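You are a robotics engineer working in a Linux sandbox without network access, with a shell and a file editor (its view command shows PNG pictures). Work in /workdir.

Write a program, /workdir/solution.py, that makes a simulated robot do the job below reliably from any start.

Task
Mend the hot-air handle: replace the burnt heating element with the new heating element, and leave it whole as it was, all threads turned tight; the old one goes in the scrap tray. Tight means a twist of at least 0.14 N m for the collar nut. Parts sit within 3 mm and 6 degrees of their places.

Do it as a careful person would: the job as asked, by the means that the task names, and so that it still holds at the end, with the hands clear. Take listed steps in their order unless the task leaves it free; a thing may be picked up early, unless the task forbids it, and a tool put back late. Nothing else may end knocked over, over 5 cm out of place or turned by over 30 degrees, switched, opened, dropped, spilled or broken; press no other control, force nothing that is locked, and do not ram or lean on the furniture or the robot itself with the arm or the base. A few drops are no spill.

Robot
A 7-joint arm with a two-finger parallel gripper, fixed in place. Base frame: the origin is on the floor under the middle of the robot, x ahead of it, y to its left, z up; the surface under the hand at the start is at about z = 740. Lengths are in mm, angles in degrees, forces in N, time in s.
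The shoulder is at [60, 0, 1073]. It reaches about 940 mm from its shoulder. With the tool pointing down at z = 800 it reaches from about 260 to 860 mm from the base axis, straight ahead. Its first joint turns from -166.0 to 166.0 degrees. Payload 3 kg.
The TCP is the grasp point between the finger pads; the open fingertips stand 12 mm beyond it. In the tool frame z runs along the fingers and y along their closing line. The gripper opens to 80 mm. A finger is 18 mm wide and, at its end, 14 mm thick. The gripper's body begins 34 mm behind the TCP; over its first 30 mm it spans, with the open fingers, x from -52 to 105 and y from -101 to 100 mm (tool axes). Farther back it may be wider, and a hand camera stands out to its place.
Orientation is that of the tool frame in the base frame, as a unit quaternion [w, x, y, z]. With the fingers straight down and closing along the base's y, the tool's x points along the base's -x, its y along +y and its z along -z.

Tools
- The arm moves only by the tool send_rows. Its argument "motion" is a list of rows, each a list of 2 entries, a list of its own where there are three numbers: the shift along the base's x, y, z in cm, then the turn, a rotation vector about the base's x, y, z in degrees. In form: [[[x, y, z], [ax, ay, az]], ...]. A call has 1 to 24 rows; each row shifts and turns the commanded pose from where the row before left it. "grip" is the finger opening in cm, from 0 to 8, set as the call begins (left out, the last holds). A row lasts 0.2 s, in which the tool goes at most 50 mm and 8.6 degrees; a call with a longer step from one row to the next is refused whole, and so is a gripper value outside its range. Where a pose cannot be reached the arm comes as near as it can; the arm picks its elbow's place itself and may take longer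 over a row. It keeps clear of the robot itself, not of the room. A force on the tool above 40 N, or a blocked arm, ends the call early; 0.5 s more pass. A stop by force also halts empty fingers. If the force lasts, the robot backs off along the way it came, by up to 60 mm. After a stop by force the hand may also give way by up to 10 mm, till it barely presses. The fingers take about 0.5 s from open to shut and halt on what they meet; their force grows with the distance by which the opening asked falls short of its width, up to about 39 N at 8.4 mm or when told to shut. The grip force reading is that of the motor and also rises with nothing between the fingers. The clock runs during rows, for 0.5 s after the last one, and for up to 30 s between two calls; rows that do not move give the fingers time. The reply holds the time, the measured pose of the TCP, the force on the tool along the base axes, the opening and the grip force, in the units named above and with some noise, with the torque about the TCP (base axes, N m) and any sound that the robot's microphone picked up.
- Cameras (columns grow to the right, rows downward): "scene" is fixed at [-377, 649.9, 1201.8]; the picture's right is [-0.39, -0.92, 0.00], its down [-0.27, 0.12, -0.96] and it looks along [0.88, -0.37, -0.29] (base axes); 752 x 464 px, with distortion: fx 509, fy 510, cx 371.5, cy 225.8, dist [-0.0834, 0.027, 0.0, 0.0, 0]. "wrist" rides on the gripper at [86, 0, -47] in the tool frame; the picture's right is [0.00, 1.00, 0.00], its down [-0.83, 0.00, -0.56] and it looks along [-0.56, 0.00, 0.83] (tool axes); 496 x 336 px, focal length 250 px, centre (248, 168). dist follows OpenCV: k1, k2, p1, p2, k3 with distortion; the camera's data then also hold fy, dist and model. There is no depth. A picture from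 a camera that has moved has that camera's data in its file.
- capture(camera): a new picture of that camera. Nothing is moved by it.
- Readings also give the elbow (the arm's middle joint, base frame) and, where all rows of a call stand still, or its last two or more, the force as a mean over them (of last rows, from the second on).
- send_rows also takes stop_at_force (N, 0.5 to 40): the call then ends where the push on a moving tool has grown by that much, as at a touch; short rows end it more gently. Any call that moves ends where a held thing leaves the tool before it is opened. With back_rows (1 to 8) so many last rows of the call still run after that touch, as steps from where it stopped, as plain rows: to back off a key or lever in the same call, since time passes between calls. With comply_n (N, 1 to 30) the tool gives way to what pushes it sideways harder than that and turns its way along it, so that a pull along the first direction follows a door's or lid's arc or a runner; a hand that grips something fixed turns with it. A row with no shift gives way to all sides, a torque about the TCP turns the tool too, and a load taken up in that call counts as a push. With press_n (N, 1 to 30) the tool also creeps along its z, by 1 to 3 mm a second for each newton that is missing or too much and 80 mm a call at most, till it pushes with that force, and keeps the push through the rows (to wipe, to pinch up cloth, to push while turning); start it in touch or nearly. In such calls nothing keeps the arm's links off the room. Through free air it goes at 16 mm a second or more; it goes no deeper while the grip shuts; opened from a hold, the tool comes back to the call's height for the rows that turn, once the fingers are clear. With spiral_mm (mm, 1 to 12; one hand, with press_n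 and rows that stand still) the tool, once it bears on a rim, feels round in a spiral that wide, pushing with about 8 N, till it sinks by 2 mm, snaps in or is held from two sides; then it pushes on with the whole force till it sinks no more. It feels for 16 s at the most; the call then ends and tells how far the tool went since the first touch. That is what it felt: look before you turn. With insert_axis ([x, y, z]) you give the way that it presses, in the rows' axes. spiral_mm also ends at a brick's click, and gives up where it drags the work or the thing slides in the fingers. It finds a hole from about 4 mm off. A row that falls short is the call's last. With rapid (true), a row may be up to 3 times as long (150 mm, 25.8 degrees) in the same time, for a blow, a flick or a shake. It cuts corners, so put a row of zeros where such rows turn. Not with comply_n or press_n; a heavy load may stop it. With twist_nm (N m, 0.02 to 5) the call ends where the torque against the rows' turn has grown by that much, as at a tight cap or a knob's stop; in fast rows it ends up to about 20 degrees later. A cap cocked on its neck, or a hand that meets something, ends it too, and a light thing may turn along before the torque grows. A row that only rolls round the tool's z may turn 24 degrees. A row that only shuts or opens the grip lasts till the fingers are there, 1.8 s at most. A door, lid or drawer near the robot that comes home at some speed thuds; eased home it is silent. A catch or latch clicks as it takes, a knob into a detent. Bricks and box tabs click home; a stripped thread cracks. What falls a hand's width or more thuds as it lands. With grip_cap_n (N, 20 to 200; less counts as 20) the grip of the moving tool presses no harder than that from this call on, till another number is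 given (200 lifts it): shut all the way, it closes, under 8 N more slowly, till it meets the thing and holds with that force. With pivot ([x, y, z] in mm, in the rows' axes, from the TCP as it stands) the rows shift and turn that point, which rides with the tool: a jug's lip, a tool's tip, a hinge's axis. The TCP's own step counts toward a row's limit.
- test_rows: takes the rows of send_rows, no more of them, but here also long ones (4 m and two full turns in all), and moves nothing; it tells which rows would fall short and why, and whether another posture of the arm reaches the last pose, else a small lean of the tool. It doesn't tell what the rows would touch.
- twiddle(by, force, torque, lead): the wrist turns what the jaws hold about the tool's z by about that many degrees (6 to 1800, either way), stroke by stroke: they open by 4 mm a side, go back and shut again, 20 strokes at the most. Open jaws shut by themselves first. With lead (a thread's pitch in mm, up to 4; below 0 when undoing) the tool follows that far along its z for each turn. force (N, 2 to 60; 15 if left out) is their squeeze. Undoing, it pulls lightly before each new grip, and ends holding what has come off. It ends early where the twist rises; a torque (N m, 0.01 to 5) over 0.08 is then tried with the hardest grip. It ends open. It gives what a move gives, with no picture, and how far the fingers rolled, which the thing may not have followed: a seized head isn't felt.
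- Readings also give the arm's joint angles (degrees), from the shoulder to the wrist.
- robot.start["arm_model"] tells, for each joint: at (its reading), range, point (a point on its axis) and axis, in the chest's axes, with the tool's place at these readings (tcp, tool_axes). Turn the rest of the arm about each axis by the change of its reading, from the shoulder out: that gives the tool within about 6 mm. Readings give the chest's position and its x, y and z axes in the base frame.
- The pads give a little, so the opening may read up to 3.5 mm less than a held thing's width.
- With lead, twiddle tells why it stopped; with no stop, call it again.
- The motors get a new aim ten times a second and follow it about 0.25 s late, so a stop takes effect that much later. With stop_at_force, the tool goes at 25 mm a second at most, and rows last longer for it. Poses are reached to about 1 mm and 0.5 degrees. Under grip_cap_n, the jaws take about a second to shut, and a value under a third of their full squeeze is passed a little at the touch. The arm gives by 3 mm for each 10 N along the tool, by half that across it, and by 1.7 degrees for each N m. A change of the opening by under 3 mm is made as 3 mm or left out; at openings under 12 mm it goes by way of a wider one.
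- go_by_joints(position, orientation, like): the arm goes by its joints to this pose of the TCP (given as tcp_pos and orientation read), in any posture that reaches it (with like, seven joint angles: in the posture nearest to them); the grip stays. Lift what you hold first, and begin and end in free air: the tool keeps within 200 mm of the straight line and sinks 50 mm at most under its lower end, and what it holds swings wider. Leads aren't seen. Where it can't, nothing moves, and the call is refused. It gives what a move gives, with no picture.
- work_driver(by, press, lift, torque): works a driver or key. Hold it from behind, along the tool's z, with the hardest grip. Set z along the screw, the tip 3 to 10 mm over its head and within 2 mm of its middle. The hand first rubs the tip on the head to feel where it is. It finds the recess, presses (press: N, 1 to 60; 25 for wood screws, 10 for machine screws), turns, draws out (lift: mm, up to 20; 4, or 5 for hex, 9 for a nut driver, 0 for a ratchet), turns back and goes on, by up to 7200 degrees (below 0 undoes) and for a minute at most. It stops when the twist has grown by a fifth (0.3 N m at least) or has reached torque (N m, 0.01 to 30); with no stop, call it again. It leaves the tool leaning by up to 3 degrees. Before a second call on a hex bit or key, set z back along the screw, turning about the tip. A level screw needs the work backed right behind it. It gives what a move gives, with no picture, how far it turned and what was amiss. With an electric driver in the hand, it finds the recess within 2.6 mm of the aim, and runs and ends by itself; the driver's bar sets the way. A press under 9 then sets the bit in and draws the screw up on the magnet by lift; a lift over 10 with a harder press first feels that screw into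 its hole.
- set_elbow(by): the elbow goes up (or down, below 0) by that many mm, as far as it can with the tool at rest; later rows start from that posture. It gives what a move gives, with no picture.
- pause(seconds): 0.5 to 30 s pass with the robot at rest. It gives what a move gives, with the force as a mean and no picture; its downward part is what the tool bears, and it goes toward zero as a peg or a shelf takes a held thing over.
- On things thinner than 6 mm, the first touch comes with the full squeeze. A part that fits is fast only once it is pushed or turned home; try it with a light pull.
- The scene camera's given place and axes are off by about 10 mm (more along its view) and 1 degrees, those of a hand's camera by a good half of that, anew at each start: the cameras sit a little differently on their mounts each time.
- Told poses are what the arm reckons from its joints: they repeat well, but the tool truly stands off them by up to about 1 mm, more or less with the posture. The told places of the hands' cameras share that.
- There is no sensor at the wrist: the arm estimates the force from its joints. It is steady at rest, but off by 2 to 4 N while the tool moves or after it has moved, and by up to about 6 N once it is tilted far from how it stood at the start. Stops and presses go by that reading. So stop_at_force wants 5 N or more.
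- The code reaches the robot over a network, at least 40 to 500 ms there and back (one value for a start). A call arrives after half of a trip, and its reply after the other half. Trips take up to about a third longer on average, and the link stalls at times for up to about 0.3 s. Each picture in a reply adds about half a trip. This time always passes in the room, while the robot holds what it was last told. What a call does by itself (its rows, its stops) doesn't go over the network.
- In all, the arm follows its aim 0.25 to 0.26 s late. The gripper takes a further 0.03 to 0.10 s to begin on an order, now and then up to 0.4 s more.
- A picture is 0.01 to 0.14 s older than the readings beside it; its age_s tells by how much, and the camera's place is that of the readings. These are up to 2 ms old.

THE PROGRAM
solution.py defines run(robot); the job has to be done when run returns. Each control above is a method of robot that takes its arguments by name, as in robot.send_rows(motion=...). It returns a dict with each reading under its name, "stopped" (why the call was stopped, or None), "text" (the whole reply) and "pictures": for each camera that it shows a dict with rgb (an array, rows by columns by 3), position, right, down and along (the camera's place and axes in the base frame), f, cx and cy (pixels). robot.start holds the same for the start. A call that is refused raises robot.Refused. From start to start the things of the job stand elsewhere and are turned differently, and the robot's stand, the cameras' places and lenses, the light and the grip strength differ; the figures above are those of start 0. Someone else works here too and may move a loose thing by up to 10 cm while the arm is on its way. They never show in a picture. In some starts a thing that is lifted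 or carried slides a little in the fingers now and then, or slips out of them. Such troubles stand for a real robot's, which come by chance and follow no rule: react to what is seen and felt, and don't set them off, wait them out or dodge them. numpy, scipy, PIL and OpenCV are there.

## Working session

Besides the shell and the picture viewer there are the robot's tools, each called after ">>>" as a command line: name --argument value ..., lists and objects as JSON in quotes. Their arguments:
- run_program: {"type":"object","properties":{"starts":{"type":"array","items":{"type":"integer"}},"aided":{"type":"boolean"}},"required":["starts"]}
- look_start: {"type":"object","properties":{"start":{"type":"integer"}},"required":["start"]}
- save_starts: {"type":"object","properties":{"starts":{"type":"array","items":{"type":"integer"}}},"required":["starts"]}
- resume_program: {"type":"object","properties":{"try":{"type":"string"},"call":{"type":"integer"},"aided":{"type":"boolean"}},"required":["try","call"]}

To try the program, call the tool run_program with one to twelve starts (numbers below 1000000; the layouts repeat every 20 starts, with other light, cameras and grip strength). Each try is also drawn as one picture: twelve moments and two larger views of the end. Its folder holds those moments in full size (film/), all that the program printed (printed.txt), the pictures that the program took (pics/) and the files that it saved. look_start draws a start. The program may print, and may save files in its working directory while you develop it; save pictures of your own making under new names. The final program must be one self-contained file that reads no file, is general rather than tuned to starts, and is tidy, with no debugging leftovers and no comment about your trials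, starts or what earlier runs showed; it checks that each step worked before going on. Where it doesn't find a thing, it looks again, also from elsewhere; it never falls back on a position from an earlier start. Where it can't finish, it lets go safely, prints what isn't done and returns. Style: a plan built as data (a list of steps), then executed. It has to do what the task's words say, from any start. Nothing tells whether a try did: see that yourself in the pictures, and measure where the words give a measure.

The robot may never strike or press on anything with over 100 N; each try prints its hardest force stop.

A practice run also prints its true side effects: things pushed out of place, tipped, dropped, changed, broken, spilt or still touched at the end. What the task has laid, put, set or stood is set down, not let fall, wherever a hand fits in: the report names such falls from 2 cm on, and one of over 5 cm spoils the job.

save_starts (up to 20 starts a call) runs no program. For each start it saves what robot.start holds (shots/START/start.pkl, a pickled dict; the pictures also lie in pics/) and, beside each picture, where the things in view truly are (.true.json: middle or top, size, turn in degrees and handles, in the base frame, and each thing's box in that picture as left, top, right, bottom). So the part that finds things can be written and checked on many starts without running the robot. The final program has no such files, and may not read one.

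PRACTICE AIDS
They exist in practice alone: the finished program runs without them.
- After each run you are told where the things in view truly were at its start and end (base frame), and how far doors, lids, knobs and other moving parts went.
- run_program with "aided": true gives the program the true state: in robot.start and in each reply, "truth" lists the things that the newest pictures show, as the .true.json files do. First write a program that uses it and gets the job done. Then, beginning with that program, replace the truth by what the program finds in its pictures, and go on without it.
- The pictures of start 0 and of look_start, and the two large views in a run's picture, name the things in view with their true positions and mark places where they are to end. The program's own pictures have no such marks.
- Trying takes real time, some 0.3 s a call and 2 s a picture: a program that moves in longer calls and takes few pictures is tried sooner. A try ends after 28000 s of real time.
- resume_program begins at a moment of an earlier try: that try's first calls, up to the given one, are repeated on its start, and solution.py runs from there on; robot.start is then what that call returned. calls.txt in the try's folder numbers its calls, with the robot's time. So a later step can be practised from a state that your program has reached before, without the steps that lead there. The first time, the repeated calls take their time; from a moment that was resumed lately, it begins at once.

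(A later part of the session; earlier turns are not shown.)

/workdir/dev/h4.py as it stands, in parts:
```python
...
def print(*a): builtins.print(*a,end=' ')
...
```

```bash
cd /workdir && sed -n 1400,1879p solution.py
```

```text
            raise Trouble(f"the {part.name} does not come off")
        arm.rise(self.bench.posts["stack"][2] - part.seat + 8, 10)
        self.carry_upright(part)

    def check_standing(self, part):
        """Look down on a part that should stand on the bench; returns where to grip it."""
        place, _, top = self.bench.posts[part.name]
        found = fit_bore(self.arm.look(), at_height(place, top), part.bore)
        if found is None:
            self.lose(part, "does not stand where it should")
        self.bench.stand(part.name, found, part.radius, top)
        return found - UP * (part.length - part.grip)

    def take_up(self, part):
        """Lift a part that stands on the bench."""
        place, _, top = self.bench.posts[part.name]
        point = at_height(place, top - part.length + part.grip)
        pose = self.upright_pose(point, part.width + 20, (part.name,), (0, -15, 15, -30, 30))
        self.hover(pose, part.width + 20)
        pose[:3] = self.check_standing(part)
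        self.take(part, pose, part.width)
        self.arm.rise(40, 8)
        self.carry_upright(part)

    def fetch(self, part):
        """Get the barrel or the sleeve upright into the hand, wherever it is."""
        self.look_for(part)
        for _ in range(3):
            if part.name in self.bench.lying:
                self.stand_up(part)
                self.look_for(part)
        if part.name in self.bench.lying:
            raise Trouble(f"the {part.name} could not be stood up")
        if part in self.on_handle:
            self.take_off(part)
        else:
            self.take_up(part)

    def parking_spots(self, part):
        """Free spots on the robot's side of the handle and away from other lying parts, the best first."""
        bench = self.bench
        liked = bench.handle + np.array([-140, -90]) @ bench.axes
        others = [lying.centre for lying in bench.lying.values() if lying.part is not part]

        def cost(spot):
            crowding = sum(max(0, 190 - np.linalg.norm(spot - other)) for other in others)
            cramping = max(0, 480 - np.linalg.norm(spot - self.base))
            tried = any(np.linalg.norm((spot - other)[:2]) < 25 for other in self.tried_spots)
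            return np.linalg.norm(spot - liked) + 4 * (crowding + cramping) + 200 * tried

        return sorted(bench.free_spots(35), key=cost)

    def standing_poses(self, part, lean=0):
        """For each parking spot with room for the hand, a pose that holds a part standing there."""
        for spot in self.parking_spots(part):
            for twist in (0, 90, -90):
                pose = make_pose(spot + UP * part.grip, self.bench.yaw + twist, lean)
                if self.usable(pose, part.width + 20, (part.name,), 18):
                    yield pose
                    break

    def park(self, part):
        """Stand the held part on a free spot."""
        pose = first(self.standing_poses(part, self.lean), f"there is no place for the {part.name}")
        self.tried_spots.append(pose[:3])
        self.set_down(pose, 4, part.width + 20)
        self.bench.stand(part.name, self.arm.tcp, part.radius, TABLE + part.length)
        self.arm.go(self.arm.near(moved(pose, UP * HOVER)), 15)
        self.check_standing(part)

    def set_aside(self, part):
        self.fetch(part)
        self.park(part)

    def put_back(self, part):
        """Fetch a part and slide it down over what stands on the handle."""
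        arm, bench = self.arm, self.bench
        self.fetch(part)
        point = at_height(bench.handle, part.seat + part.grip)
        seated = self.upright_pose(point, part.width + 20, ("stack",), [self.lean])
        seated = moved(seated, -self.off_centre * tool_axes(seated)[:, 0])
        touch = moved(seated, UP * (bench.posts["stack"][2] - part.seat))
        arm.travel(moved(touch, UP * 30))
        if not self.feel_in(arm.near(touch), 8, 0.8, 0.6, 14):
            raise Trouble(f"the {part.name} does not go on")
        self.touch_down(make_pose(at_height(arm.pose, seated[2]), *arm.pose[3:]), 3)
        short = arm.tcp[2] - seated[2]
        if short > 15:
            raise Trouble(f"the {part.name} sticks on its way down")
        arm.open(part.width + 20)
        self.restack(self.on_handle | {part})
        arm.go(make_pose(at_height(arm.pose, seated[2] + HOVER), *arm.pose[3:]), 15)
        if abs(short) > 2:
            top = at_height(bench.handle, part.seat + part.length)
            found = fit_bore(arm.look(), top, part.bore, 0.4)
            if found is None or np.linalg.norm(found - top) > 2.5:
                raise Trouble(f"the {part.name} is not down in its place")

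    # ---- parts that lie

    def any_grips(self, lying):
        """Grips for a lying part, the plainest first: the opening, the skew, and the values for lying_grip."""
        part = lying.part
        options = lattice([0, 15, -15, 28, -28, 38, -38], np.arange(-45, 46, 2.5), lying.holds, [0, 180], [9, 5.5, 2])
        costs = np.abs(options) @ [1, 1 / 3, 1 / 2, 0, -4] + 50 * (options[:, 1] % 15 > 0)
        for skew, tilt, hold, flip, under in options[np.argsort(costs, kind="stable")]:
            if part is BARREL and (skew or not 0 <= tilt * heading(flip)[0] <= (15 if lying.by_nozzle else 45)):
                continue
            turned = lying.point(hold) + 3 * UP + np.outer(np.linspace(-28, 28, 7) - hold, heading(lying.yaw + skew))
            if skew and self.bench.clearance(turned, (part.name, "mat")).min() < part.width / 2:
                continue
            for play in (6, 4):
                opening = (lying.width + 24 * abs(heading(skew)[1])) / heading(skew)[0] + 2 * play
                if self.usable(lying_grip(lying, hold, flip + skew, tilt, under), opening, (part.name,), 0.4):
                    yield opening, skew, hold, flip + skew, tilt, under

    def lift_lying(self, lying, pose, opening):
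        self.hover(pose, opening)
        self.take(lying.part, pose, lying.width, FIRM if lying.part is BARREL else GENTLE)
        self.arm.rise(40, 8)

    def relay(self, lying, places):
        """Lay a lying part at the first of some (point, heading) places that the hand reaches."""
        arm, part = self.arm, lying.part
        opening, skew, hold, yaw, tilt, under = first(self.any_grips(lying), f"the {part.name} cannot be gripped")
        grip = lying_grip(lying, hold, yaw, tilt, under)
        under = min(under, lying.point(hold)[2] - lying.centre[2] + lying.rest - 1.5)
        goals = (lying.laid(*place) for place in places)
        options = ((lying_grip(goal, hold, yaw - skew, tilt, under), goal) for goal in goals)
        pose, goal = first((option for option in options if self.usable(option[0], lying.width + 9, (part.name,))),
                           f"there is no place to lay the {part.name}")
        self.lift_lying(lying, grip, opening)
        spine = np.array([goal.point(along) for along in (-20, 0, 20)])
        arm.load = balls((spine - pose[:3]) @ tool_axes(pose), part.radius + 8)
        self.set_down(pose, 2, lying.width + 9)
        arm.rise(HOVER)
        return goal

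    def open_places(self, lying, suits):
        """Places on the open table where a part would lie as a test wants it."""
        liked = self.bench.handle + np.array([-110, 130]) @ self.bench.axes
        spots = sorted(self.bench.free_spots(lying.part.length / 2 + 18),
                       key=lambda spot: np.linalg.norm(spot - liked) + abs(np.linalg.norm(spot - self.base) - 540))
        for spot in spots[:60]:
            for twist in (-90, 90, -60, 60, -120, 120, 180, -30, 30, 0):
                yaw = bearing(spot - self.base) + twist
                if suits(lying.laid(spot, yaw)):
                    yield spot, yaw

    def raising_grips(self, lying, spare):
        """Grips near a lying part's top from which the hand can lean over until the part stands."""
        part = lying.part
        ways = [lying] if part is BARREL else [lying, lying._replace(yaw=lying.yaw + 180, rise=-lying.rise)]
        for way, under in itertools.product(ways, (9, 5.5)):
            pose = lying_grip(way, lying.holds[-1], 0, 20, under)
            if self.usable(pose, lying.width + 14, (part.name,), 0.4) and self.elbow_room(pose, part) > spare:
                yield way, pose

    def elbow_room(self, pose, part):
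        """How far the hand stays from all but the table and the part."""
        points = pose[:3] + hand_balls(part.width + 14)[:, :3] @ tool_axes(pose).T
        return self.bench.clearance(points, (part.name,)).min()

    def stand_up(self, part):
        """Stand a lying barrel or sleeve on its foot."""
        arm, bench, lying = self.arm, self.bench, self.bench.lying[part.name]
        if not any(self.raising_grips(lying, 0)):
            self.relay(lying, self.open_places(lying, lambda new: any(self.raising_grips(new, 20))))
            return
        lying, grip = next(self.raising_grips(lying, 0))
        foot = (lying.point(part.length / 2) - grip[:3]) @ tool_axes(grip)
        opening = lying.width + 24

        def poses():
            spots = [at_height(pose, TABLE) for pose in itertools.islice(self.standing_poses(part), 40)]
            for lean, spot, twist in itertools.product((0, 7, 14), spots, (180, 135, -135, 90, -90)):
                pose = make_pose(spot, bearing(spot - self.base) + twist, max(grip[4] - 90 - lying.rise + lean, -84))
                yield spot, moved(pose, -tool_axes(pose) @ foot)

        spot, pose = first((found for found in poses() if self.usable(found[1], opening, (part.name,), 2)
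                            and self.elbow_room(found[1], part) > 12), f"there is no place to stand the {part.name}")
        self.tried_spots.append(spot)
        self.lift_lying(lying, grip, lying.width + 14)
        arm.load = balls(np.linspace(0, 0.8, 4)[:, None] * foot, part.radius)
        self.set_down(pose, 8, opening)
        bench.stand(part.name, spot, part.radius, TABLE + part.length)
        arm.go(moved(arm.pose, 15 * UP - 45 * tool_axes(arm.pose)[:, 2]), 8)

    # ---- the old element

    def tray(self):
        for shift in SURVEY_SHIFTS:
            if self.bench.tray is None:
                self.survey(shift)
        if self.bench.tray is None:
            raise Trouble("the scrap tray was not found")
        return self.bench.tray

    def tray_places(self):
        """Points and headings at which an element lies clear of the tray's walls, the most central first."""
        centre, yaw = self.tray()
        for twist, ahead, left in sorted(lattice(range(0, 360, 30), [-20, 0, 20], [-12, 0, 12]),
                                         key=lambda o: abs(wrap(o[0], 180)) / 4 + abs(o[1]) / 4 + abs(o[2]) / 2):
            middle = at_height(centre + ahead * heading(yaw) + left * heading(yaw + 90), TRAY_FLOOR)
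            axis = middle + UP * 10 + np.outer(np.linspace(-27, 27, 5), heading(yaw + twist))
            if self.bench.clearance(axis, ("tray floor", OLD_ELEMENT.name)).min() > 11:
                yield middle, yaw + twist

    def leaning_pose(self, part, places):
        """A pose in which an element held by its top leans on the floor, so that it lies down at one of the places."""
        feet = (make_pose(middle - 27 * heading(yaw) + UP * 1.5, yaw, tilt)
                for tilt in (-40, -30, -20) for middle, yaw in places)
        poses = (moved(foot, -part.grip * tool_axes(foot)[:, 2]) for foot in feet)
        return first((pose for pose in poses if self.usable(pose, part.width + 10, spare=3)),
                     f"there is no place for the {part.name}")

    def lean_in_tray(self, part):
        for _ in range(2):
            pose = self.leaning_pose(part, list(self.tray_places()))
            self.arm.travel(moved(pose, UP * HOVER))
            if self.bench.tray_is_there(self.arm.look()):
                self.set_down(pose, 4, part.width + 10)
                return self.arm.rise(HOVER)
            self.bench.tray = None
        raise Trouble("the scrap tray is not where it was seen")

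    def scrap_old_element(self):
        bench, part = self.bench, OLD_ELEMENT
        self.look_for(part)
        if part in self.on_handle:
            self.take_off(part)
            self.lean_in_tray(part)
        else:
            lying = bench.lying[part.name]
            if bench.floor(lying.centre) == TRAY_FLOOR and (abs(lying.rise) < 12 or not any(self.any_grips(lying))):
                return
            self.relay(lying, self.tray_places())
        view = self.look_at([at_height(bench.tray[0], TRAY_TOP)], self.arm.pose[3], 180, (), -20, 160)
        if view is None or not bench.tray_holds(view, part):
            raise Trouble("the old element is not seen in the scrap tray")

    # ---- the new element

    def find_holes(self):
        top = at_height(self.bench.handle, SOCKET_TOP)
        for yaw in (0, 90, -90):
            view = self.look_at([top], self.bench.yaw + yaw, 45, HANDLE, -20)
            if view is not None:
                _, self.holes, share = fit_socket([view], top)
                if share > 0.6:
                    return
        raise Trouble("the socket's holes were not seen")

    def note_element(self, element):
        self.bench.lay(Lying(NEW_ELEMENT, element[:3], element[3]))
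        return self.bench.lying[NEW_ELEMENT.name]

    def locate_element(self):
        """[x, y, z, yaw, rise, roll] of the lying element, from two close pictures."""
        ignore, lying = (NEW_ELEMENT.name,), self.bench.lying[NEW_ELEMENT.name]
        ends = np.array([lying.point(along) for along in (-24, 0, 24)]) + 4 * UP
        views = [self.look_at(ends, self.bench.yaw + 50 * self.searches, 180, ignore)]
        facing = self.arm.pose[3]
        for side in sorted((75, -75), key=lambda side: abs(wrap(facing + side - self.bench.yaw))):
            if views[0] is not None and len(views) < 2:
                views += filter(None, [self.look_at(ends, facing + side, 30, ignore)])
        element = views[0] and fit_lying_element(views, lying.centre, lying.yaw)
        if element is None:
            self.lose(NEW_ELEMENT, "is not where it was seen")
        return element

    def pick_way(self, centre, pin_yaw):
        """Two viewpoints, a pose overhead and the leaning grip from which the element can be turned upright."""
        point = at_height(centre + PICK_ALONG * heading(pin_yaw), TABLE + fingertip_drop(PICK_TILT) + 1.3)
        grip = make_pose(point, pin_yaw + 180, PICK_TILT)
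        views = [moved(grip, 32 * UP - 42 * heading(pin_yaw) + side * 30 * heading(pin_yaw + 90)) for side in (1, -1)]
        return [*views, moved(grip, HOVER * UP), grip]

    def can_pick(self, lying, spare):
        """Whether the element lies on the bare table with room to roll it and to grip it leaning."""
        way, cover = self.pick_way(lying.centre, lying.yaw), hand_balls(PICK_OPENING + 4)
        spine = lying.centre + np.outer([-24, 0, 28], heading(lying.yaw))
        if (abs(lying.centre[2] - TABLE - BODY_RADIUS) > 1.5 or self.elbow_room(way[-1], lying.part) < spare
                or self.bench.clearance(spine, (lying.part.name,)).min() < 22):
            return False
        joints = self.arm.reaches(way, cover, (lying.part.name,))
        return joints is not None and self.arm.kinematics.margin(joints) > 20

    def plug_poses(self, held, socket):
        """Both poses in which the held element's pins just touch their holes."""
        centre, axis, across = held
        tilt = np.degrees(np.arctan2(axis[0], axis[2]))
        yaw = self.holes - bearing(tool_axes(make_pose(socket, 0, tilt)) @ across)
        for pose in (make_pose(socket, yaw, tilt), make_pose(socket, yaw + 180, tilt)):
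            yield moved(pose, -tool_axes(pose) @ (centre + axis * (BODY_LENGTH / 2 + PIN_LENGTH)))

    def plug_pose(self, held):
        """How much play the arm has in the better of them, and that pose."""
        plays = [(0, 0, None)]
        for pose in self.plug_poses(held, at_height(self.bench.handle, SOCKET_TOP)):
            joints = self.arm.reaches([moved(pose, UP * 35), moved(pose, -UP * 4)], hand_balls(PICK_OPENING), HANDLE)
            if joints is not None:
                plays.append((self.arm.kinematics.margin(joints), len(plays), pose))
        return max(plays)[::2]

    def measure_element(self, element):
        """Measure the element from the posture in which it is gripped."""
        views = []
        for pose in self.pick_way(element[:3], element[3])[:2]:
            self.arm.travel(pose)
            views.append(self.arm.look())
        found = fit_lying_element(views, element[:3], element[3])
        if found is None or abs(wrap(found[3] - element[3])) > 20:
            self.lose(NEW_ELEMENT, "is no longer where it was")
        element, _ = fit_element(views, found, [1, 1, 1, 1, 0.2, 8])
        self.note_element(element)
        return element

    def roll_element(self, element, angle):
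        """Roll the element about its axis under the shut fingertips."""
        arm, way = self.arm, -BODY_RADIUS * np.radians(angle) * heading(element[3] + 90)
        point = element[:3] - way / 2 + UP * (BODY_RADIUS + fingertip_drop(PICK_TILT))
        pose = make_pose(point, element[3] + 180, PICK_TILT)
        arm.travel(moved(pose, UP * 20))
        arm.close(GENTLE)
        if self.touch_down(pose, 3):
            arm.slide(moved(arm.pose, -UP * 1.5))
            arm.slide(moved(arm.pose, 2 * way), 2)
        arm.rise(20, 3)
        arm.open(PICK_OPENING)
        return element + np.r_[way, 0, 0, angle]

    def ready_element(self):
        """Lay and roll the element so that its pins can be seen apart in the hand and brought over their holes."""
        element = self.locate_element()
        lying = self.note_element(element)
        if not self.can_pick(lying, 6):
            self.bench.lay(self.relay(lying, self.open_places(lying, lambda new: self.can_pick(new, 25))))
            element = self.locate_element()

        def play(roll, doubt):
            grip = self.pick_way(element[:3], element[3])[-1]
            return min(self.plug_pose(in_hand(np.r_[element[:5], roll + error], grip[:3], tool_axes(grip)))[0]
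                       for error in (-doubt, doubt))

        for _ in range(5):
            element = self.measure_element(element)
            roll = wrap(element[5], 180)
            if abs(abs(roll) - PICK_ROLL) < 13 and play(roll, 6) > 14:
                return element
            goal = max((PICK_ROLL, -PICK_ROLL),
                       key=lambda goal: min(play(goal, 10), 22) - abs(wrap(goal - roll, 180)) / 100)
            element = self.roll_element(element, wrap(goal - roll, 180))
        raise Trouble("the new element does not roll as it should")

    def plug_element(self, element):
        """Pick the lying element up, turn it upright and set its pins in the socket."""
        arm, grip = self.arm, self.pick_way(element[:3], element[3])[-1]
        self.hover(grip, PICK_OPENING)
        self.take(NEW_ELEMENT, grip, NEW_ELEMENT.width, FULL)
        first_view, hand = arm.look(), (arm.tcp, arm.axes)
        element, share = fit_held_element([first_view], element)
        held = in_hand(element, *hand)
        pose = self.plug_pose(held)[1]
        if share < 0.6 or pose is None:
            raise Trouble("the new element does not sit well in the fingers")
        arm.rise(40, 8)
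        arm.load = balls(held[0] + np.outer([-24, 0, 24], held[1]), 10)
        views, above = [], moved(pose, 35 * UP)
        for side in (30, -30):
            arm.travel(above)
            arm.follow(moved(above, side * heading(pose[3] + 90)), arm.cover)
            views.append(arm.look())
        socket, _, share = fit_socket(views, at_height(self.bench.handle, SOCKET_TOP), self.holes)
        if share < 0.7:
            raise Trouble("the socket was not seen well")
        for view in views:  # measure the element again, as if the hand had not moved
            view.place, view.axes = first_view.place, first_view.axes
        element, share = fit_held_element(views, element)
        if share > 0.55:
            held = in_hand(element, *hand)
        pose = arm.near(min(self.plug_poses(held, socket), key=lambda other: abs(wrap(other[3] - pose[3]))))
        arm.go(moved(pose, 25 * UP))
        if not self.feel_in(pose, 4.5, 0.7, 0.45, 14):
            raise Trouble("the pins did not find their holes")
        arm.open(PICK_OPENING)
        self.restack({NEW_ELEMENT})
        arm.go(moved(arm.pose, 10 * UP - 55 * tool_axes(arm.pose)[:, 2]), 12)

    def press_element(self):
        """Push on the element's top with the shut fingertips until it snaps home."""
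        arm, part = self.arm, NEW_ELEMENT
        point = at_height(self.bench.handle, part.seat + part.length + fingertip_drop(0))
        pose = self.upright_pose(point, 0, ("stack",))
        arm.travel(moved(pose, UP * 30))
        arm.close(GENTLE)
        if not self.touch_down(pose, 5):
            self.restack(set())
            raise Trouble("the new element does not stand in the socket")
        before = arm.lift
        for _ in range(20):
            if arm.click == "snap" or arm.lift - before > 28:
                break
            arm.slide(moved(arm.pose, -UP), 0.5)
        home = arm.click == "snap" or arm.tcp[2] < pose[2] + 1.2
        arm.rise(40, 6)
        if not home:
            raise Trouble("the new element does not go home")
        arm.click = None

    def fit_new_element(self):
        self.look_for(NEW_ELEMENT)
        if NEW_ELEMENT not in self.on_handle:
            self.plug_element(self.ready_element())
        self.press_element()

    def check_element(self):
        """If the element was heard to come loose under the sleeve or the barrel, go back and press it again."""
        if self.arm.click == "pop":
            for part in (BARREL, SLEEVE):
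                if part in self.on_handle:
                    self.set_aside(part)
            self.press_element()
        for part in (SLEEVE, BARREL):
            if part not in self.on_handle:
                self.put_back(part)
        if self.arm.click == "pop":
            raise Trouble("the new element has come loose")

    def finish(self):
        self.arm.withdraw()


PLAN = [
    ("find the handle and map the bench", Job.find_handle),
    ("unscrew the collar nut", Job.unscrew_nut),
    ("see what has moved meanwhile", Job.survey),
    ("stand the barrel aside, with the nut on it", Job.set_aside, BARREL),
    ("stand the sleeve aside", Job.set_aside, SLEEVE),
    ("lay the burnt element in the scrap tray", Job.scrap_old_element),
    ("see what has moved meanwhile", Job.survey),
    ("look how the socket's holes lie", Job.find_holes),
    ("plug the new element in and press it home", Job.fit_new_element),
    ("put the sleeve back", Job.put_back, SLEEVE),
    ("put the barrel back", Job.put_back, BARREL),
    ("make sure that the element has stayed home", Job.check_element),
    ("screw the collar nut tight", Job.tighten_nut),
    ("take the hand clear", Job.finish),
]
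REMEDIES = [Job.get_clear, Job.get_clear, Job.get_clear, Job.let_go]
ATTEMPTS = 8


def succeeds(action, *arguments):
    try:
        action(*arguments)
    except Exception as trouble:  # a refused call or a failed fit is met like any other trouble
        print(f"Trouble: {trouble}.")
        return False
    return True


def carry_out(job, step, arguments):
    """Do one step, emptying the hand and beginning it again after trouble; returns whether it was done."""
    for _ in range(ATTEMPTS):
        if succeeds(step, job, *arguments):
            return True
        if not any(succeeds(remedy, job) for remedy in REMEDIES) and job.arm.held:
            break
    return False


def run(robot):
    warnings.simplefilter("ignore", RuntimeWarning)
    job = Job(robot)
    for index, (_, step, *arguments) in enumerate(PLAN):
        if not carry_out(job, step, arguments):
            print("Stopped. Not done: " + "; ".join(title for title, *_ in PLAN[index:]) + ".")
            return
    print("The handle is mended.")
```

View /workdir/runs/043_start141/film.png

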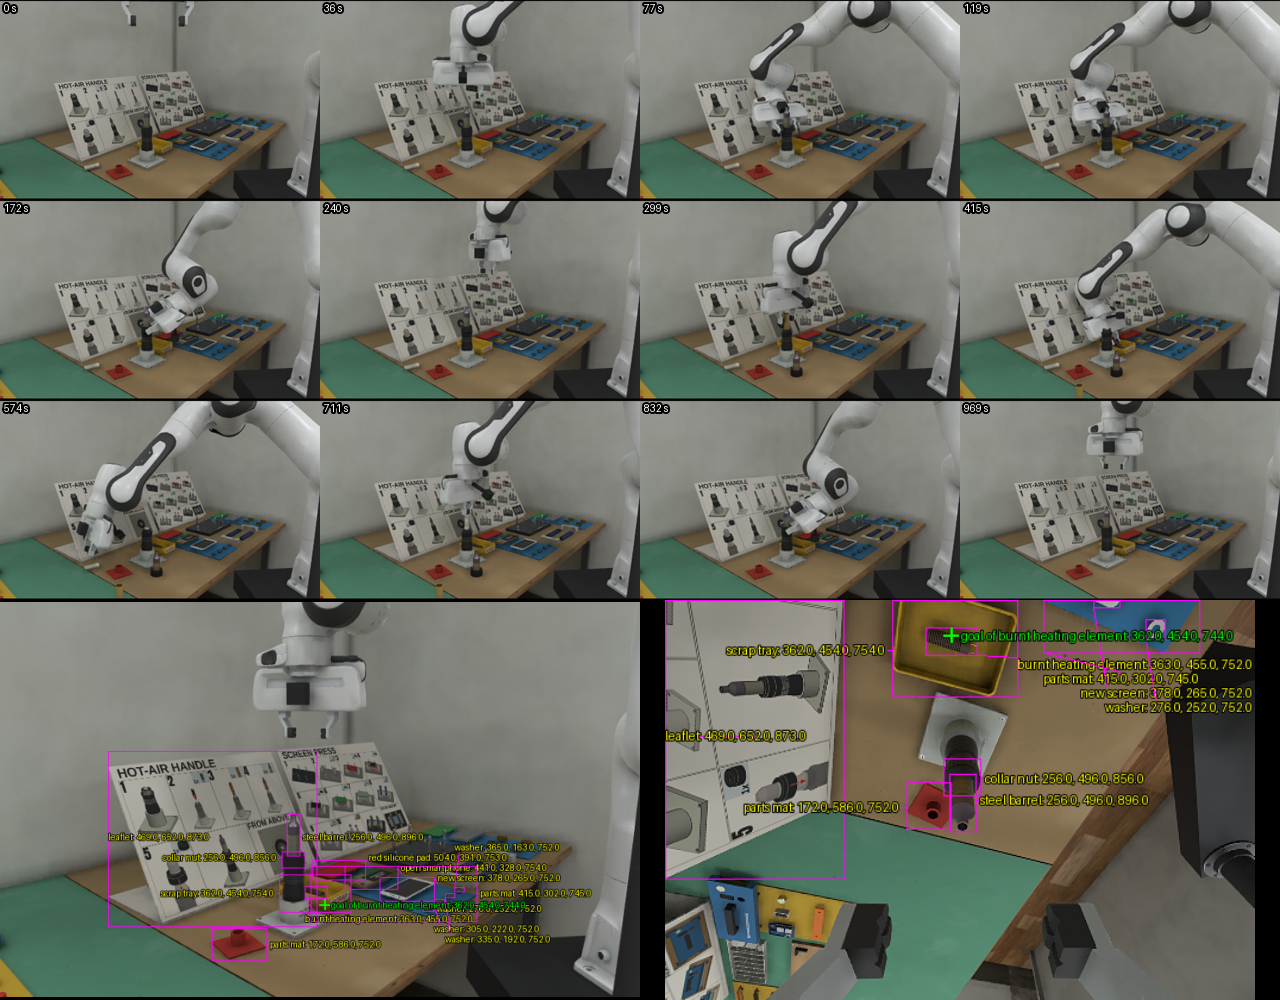

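```bash
cd /workdir && ls runs/043_start138/pics | head -80 | tr '\n' ' '; echo; ls runs/043_start138/film; python3 - <<'E'
import glob, cv2, numpy as np
fs=sorted(glob.glob('runs/043_start138/pics/*wrist.png'))
print(len(fs))
ims=[cv2.imread(f) for f in (fs[5:8]+fs[-3:])]
out=np.vstack([np.hstack(ims[:3]),np.hstack(ims[3:])])
cv2.imwrite('dev/spin_check.png',out)
print(fs[5:8]+fs[-3:])
E
```

```text
000_scene.json 000_scene.png 000_wrist.json 000_wrist.png 003_wrist.json 003_wrist.png 007_wrist.json 007_wrist.png 011_wrist.json 011_wrist.png 015_wrist.json 015_wrist.png 019_wrist.json 019_wrist.png 022_wrist.json 022_wrist.png 026_wrist.json 026_wrist.png 131_wrist.json 131_wrist.png 134_wrist.json 134_wrist.png 137_wrist.json 137_wrist.png 141_wrist.json 141_wrist.png 144_wrist.json 144_wrist.png 147_wrist.json 147_wrist.png 151_wrist.json 151_wrist.png 169_wrist.json 169_wrist.png 186_wrist.json 186_wrist.png 198_wrist.json 198_wrist.png 207_wrist.json 207_wrist.png 210_wrist.json 210_wrist.png 213_wrist.json 213_wrist.png 217_wrist.json 217_wrist.png 220_wrist.json 220_wrist.png 223_wrist.json 223_wrist.png 226_wrist.json 226_wrist.png 230_wrist.json 230_wrist.png 233_wrist.json 233_wrist.png 237_wrist.json 237_wrist.png 243_wrist.json 243_wrist.png 262_wrist.json 262_wrist.png 266_wrist.json 266_wrist.png 271_wrist.json 271_wrist.png 274_wrist.json 274_wrist.png 286_wrist.json 286_wrist.png 289_wrist.json 289_wrist.png 297_wrist.json 297_wrist.png 302_wrist.json 302_wrist.png 306_wrist.json 306_wrist.png 334_wrist.json 334_wrist.png 
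00_0s.png
01_37s.png
02_67s.png
03_108s.png
04_152s.png
05_191s.png
06_272s.png
07_337s.png
08_467s.png
09_645s.png
10_717s.png
11_807s.png
41
['runs/043_start138/pics/019_wrist.png', 'runs/043_start138/pics/022_wrist.png', 'runs/043_start138/pics/026_wrist.png', 'runs/043_start138/pics/334_wrist.png', 'runs/043_start138/pics/349_wrist.png', 'runs/043_start138/pics/354_wrist.png']
```

View /workdir/runs/043_start138/film.png

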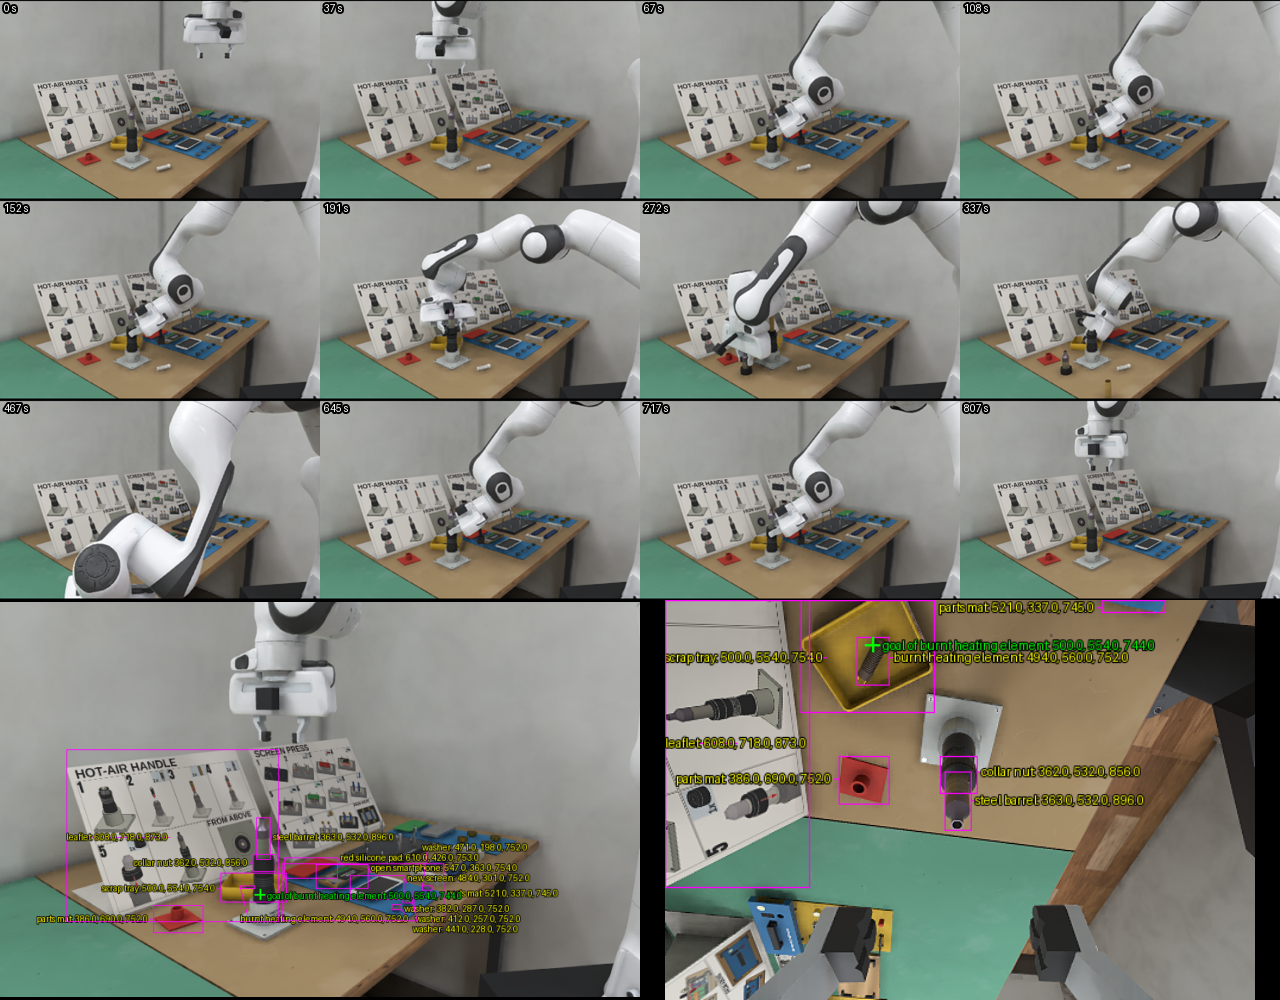

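View /workdir/runs/043_start133/film.png

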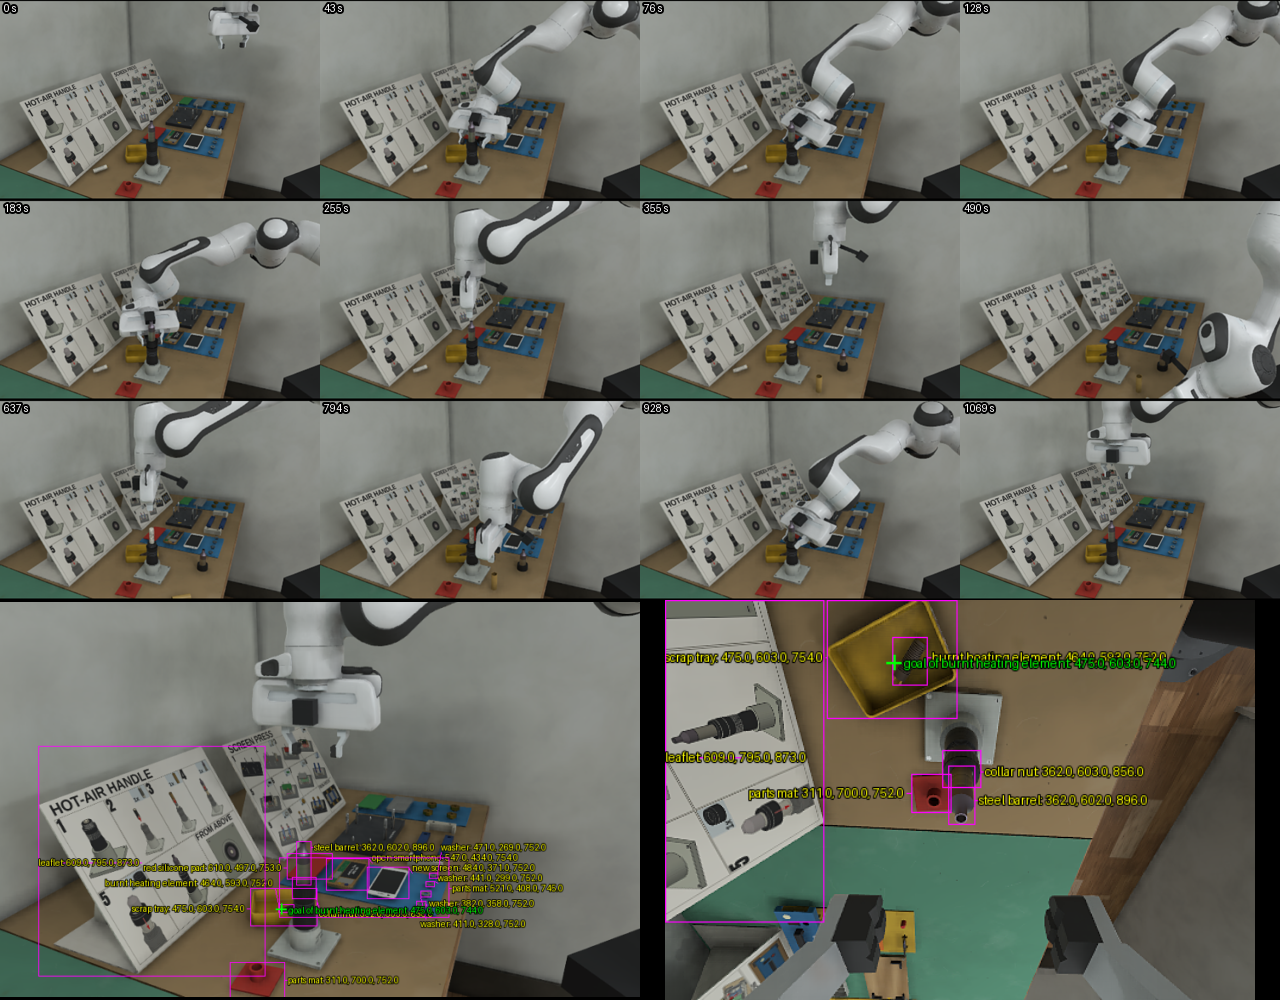

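View /workdir/dev/spin_check.png

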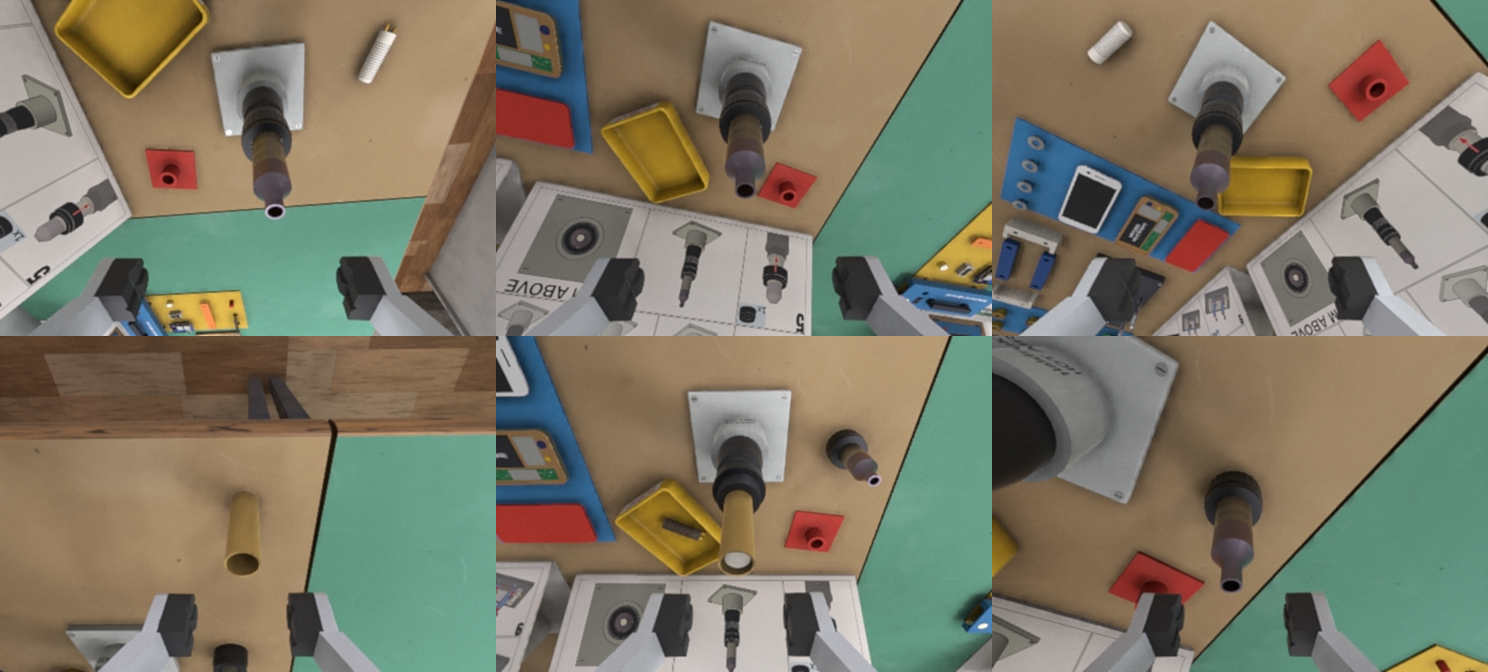

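```bash
cd /workdir && md5sum solution.py runs/042_start123/solution.py runs/043_start142/solution.py; grep -nE "open\(['\"]|np\.load|pickle|imwrite|truth|import os" solution.py; echo "tries with trouble:"; grep -l Trouble runs/04[23]_start*/printed.txt | wc -l; echo "tries with slips:"; grep -l slipped runs/04[23]_start*/printed.txt; grep -h slipped runs/04[23]_start*/printed.txt | sort | uniq -c; grep -L mended runs/04[23]_start*/printed.txt
```

```text
40ab6fb8e327fddfc4b68fc49828bd8e  solution.py
40ab6fb8e327fddfc4b68fc49828bd8e  runs/042_start123/solution.py
40ab6fb8e327fddfc4b68fc49828bd8e  runs/043_start142/solution.py
tries with trouble:
12
tries with slips:
runs/042_start132/printed.txt
runs/043_start133/printed.txt
runs/043_start135/printed.txt
runs/043_start136/printed.txt
runs/043_start141/printed.txt
      1 Trouble: the barrel has slipped out of the fingers.
      2 Trouble: the new element has slipped out of the fingers.
      5 Trouble: the sleeve has slipped out of the fingers.
```

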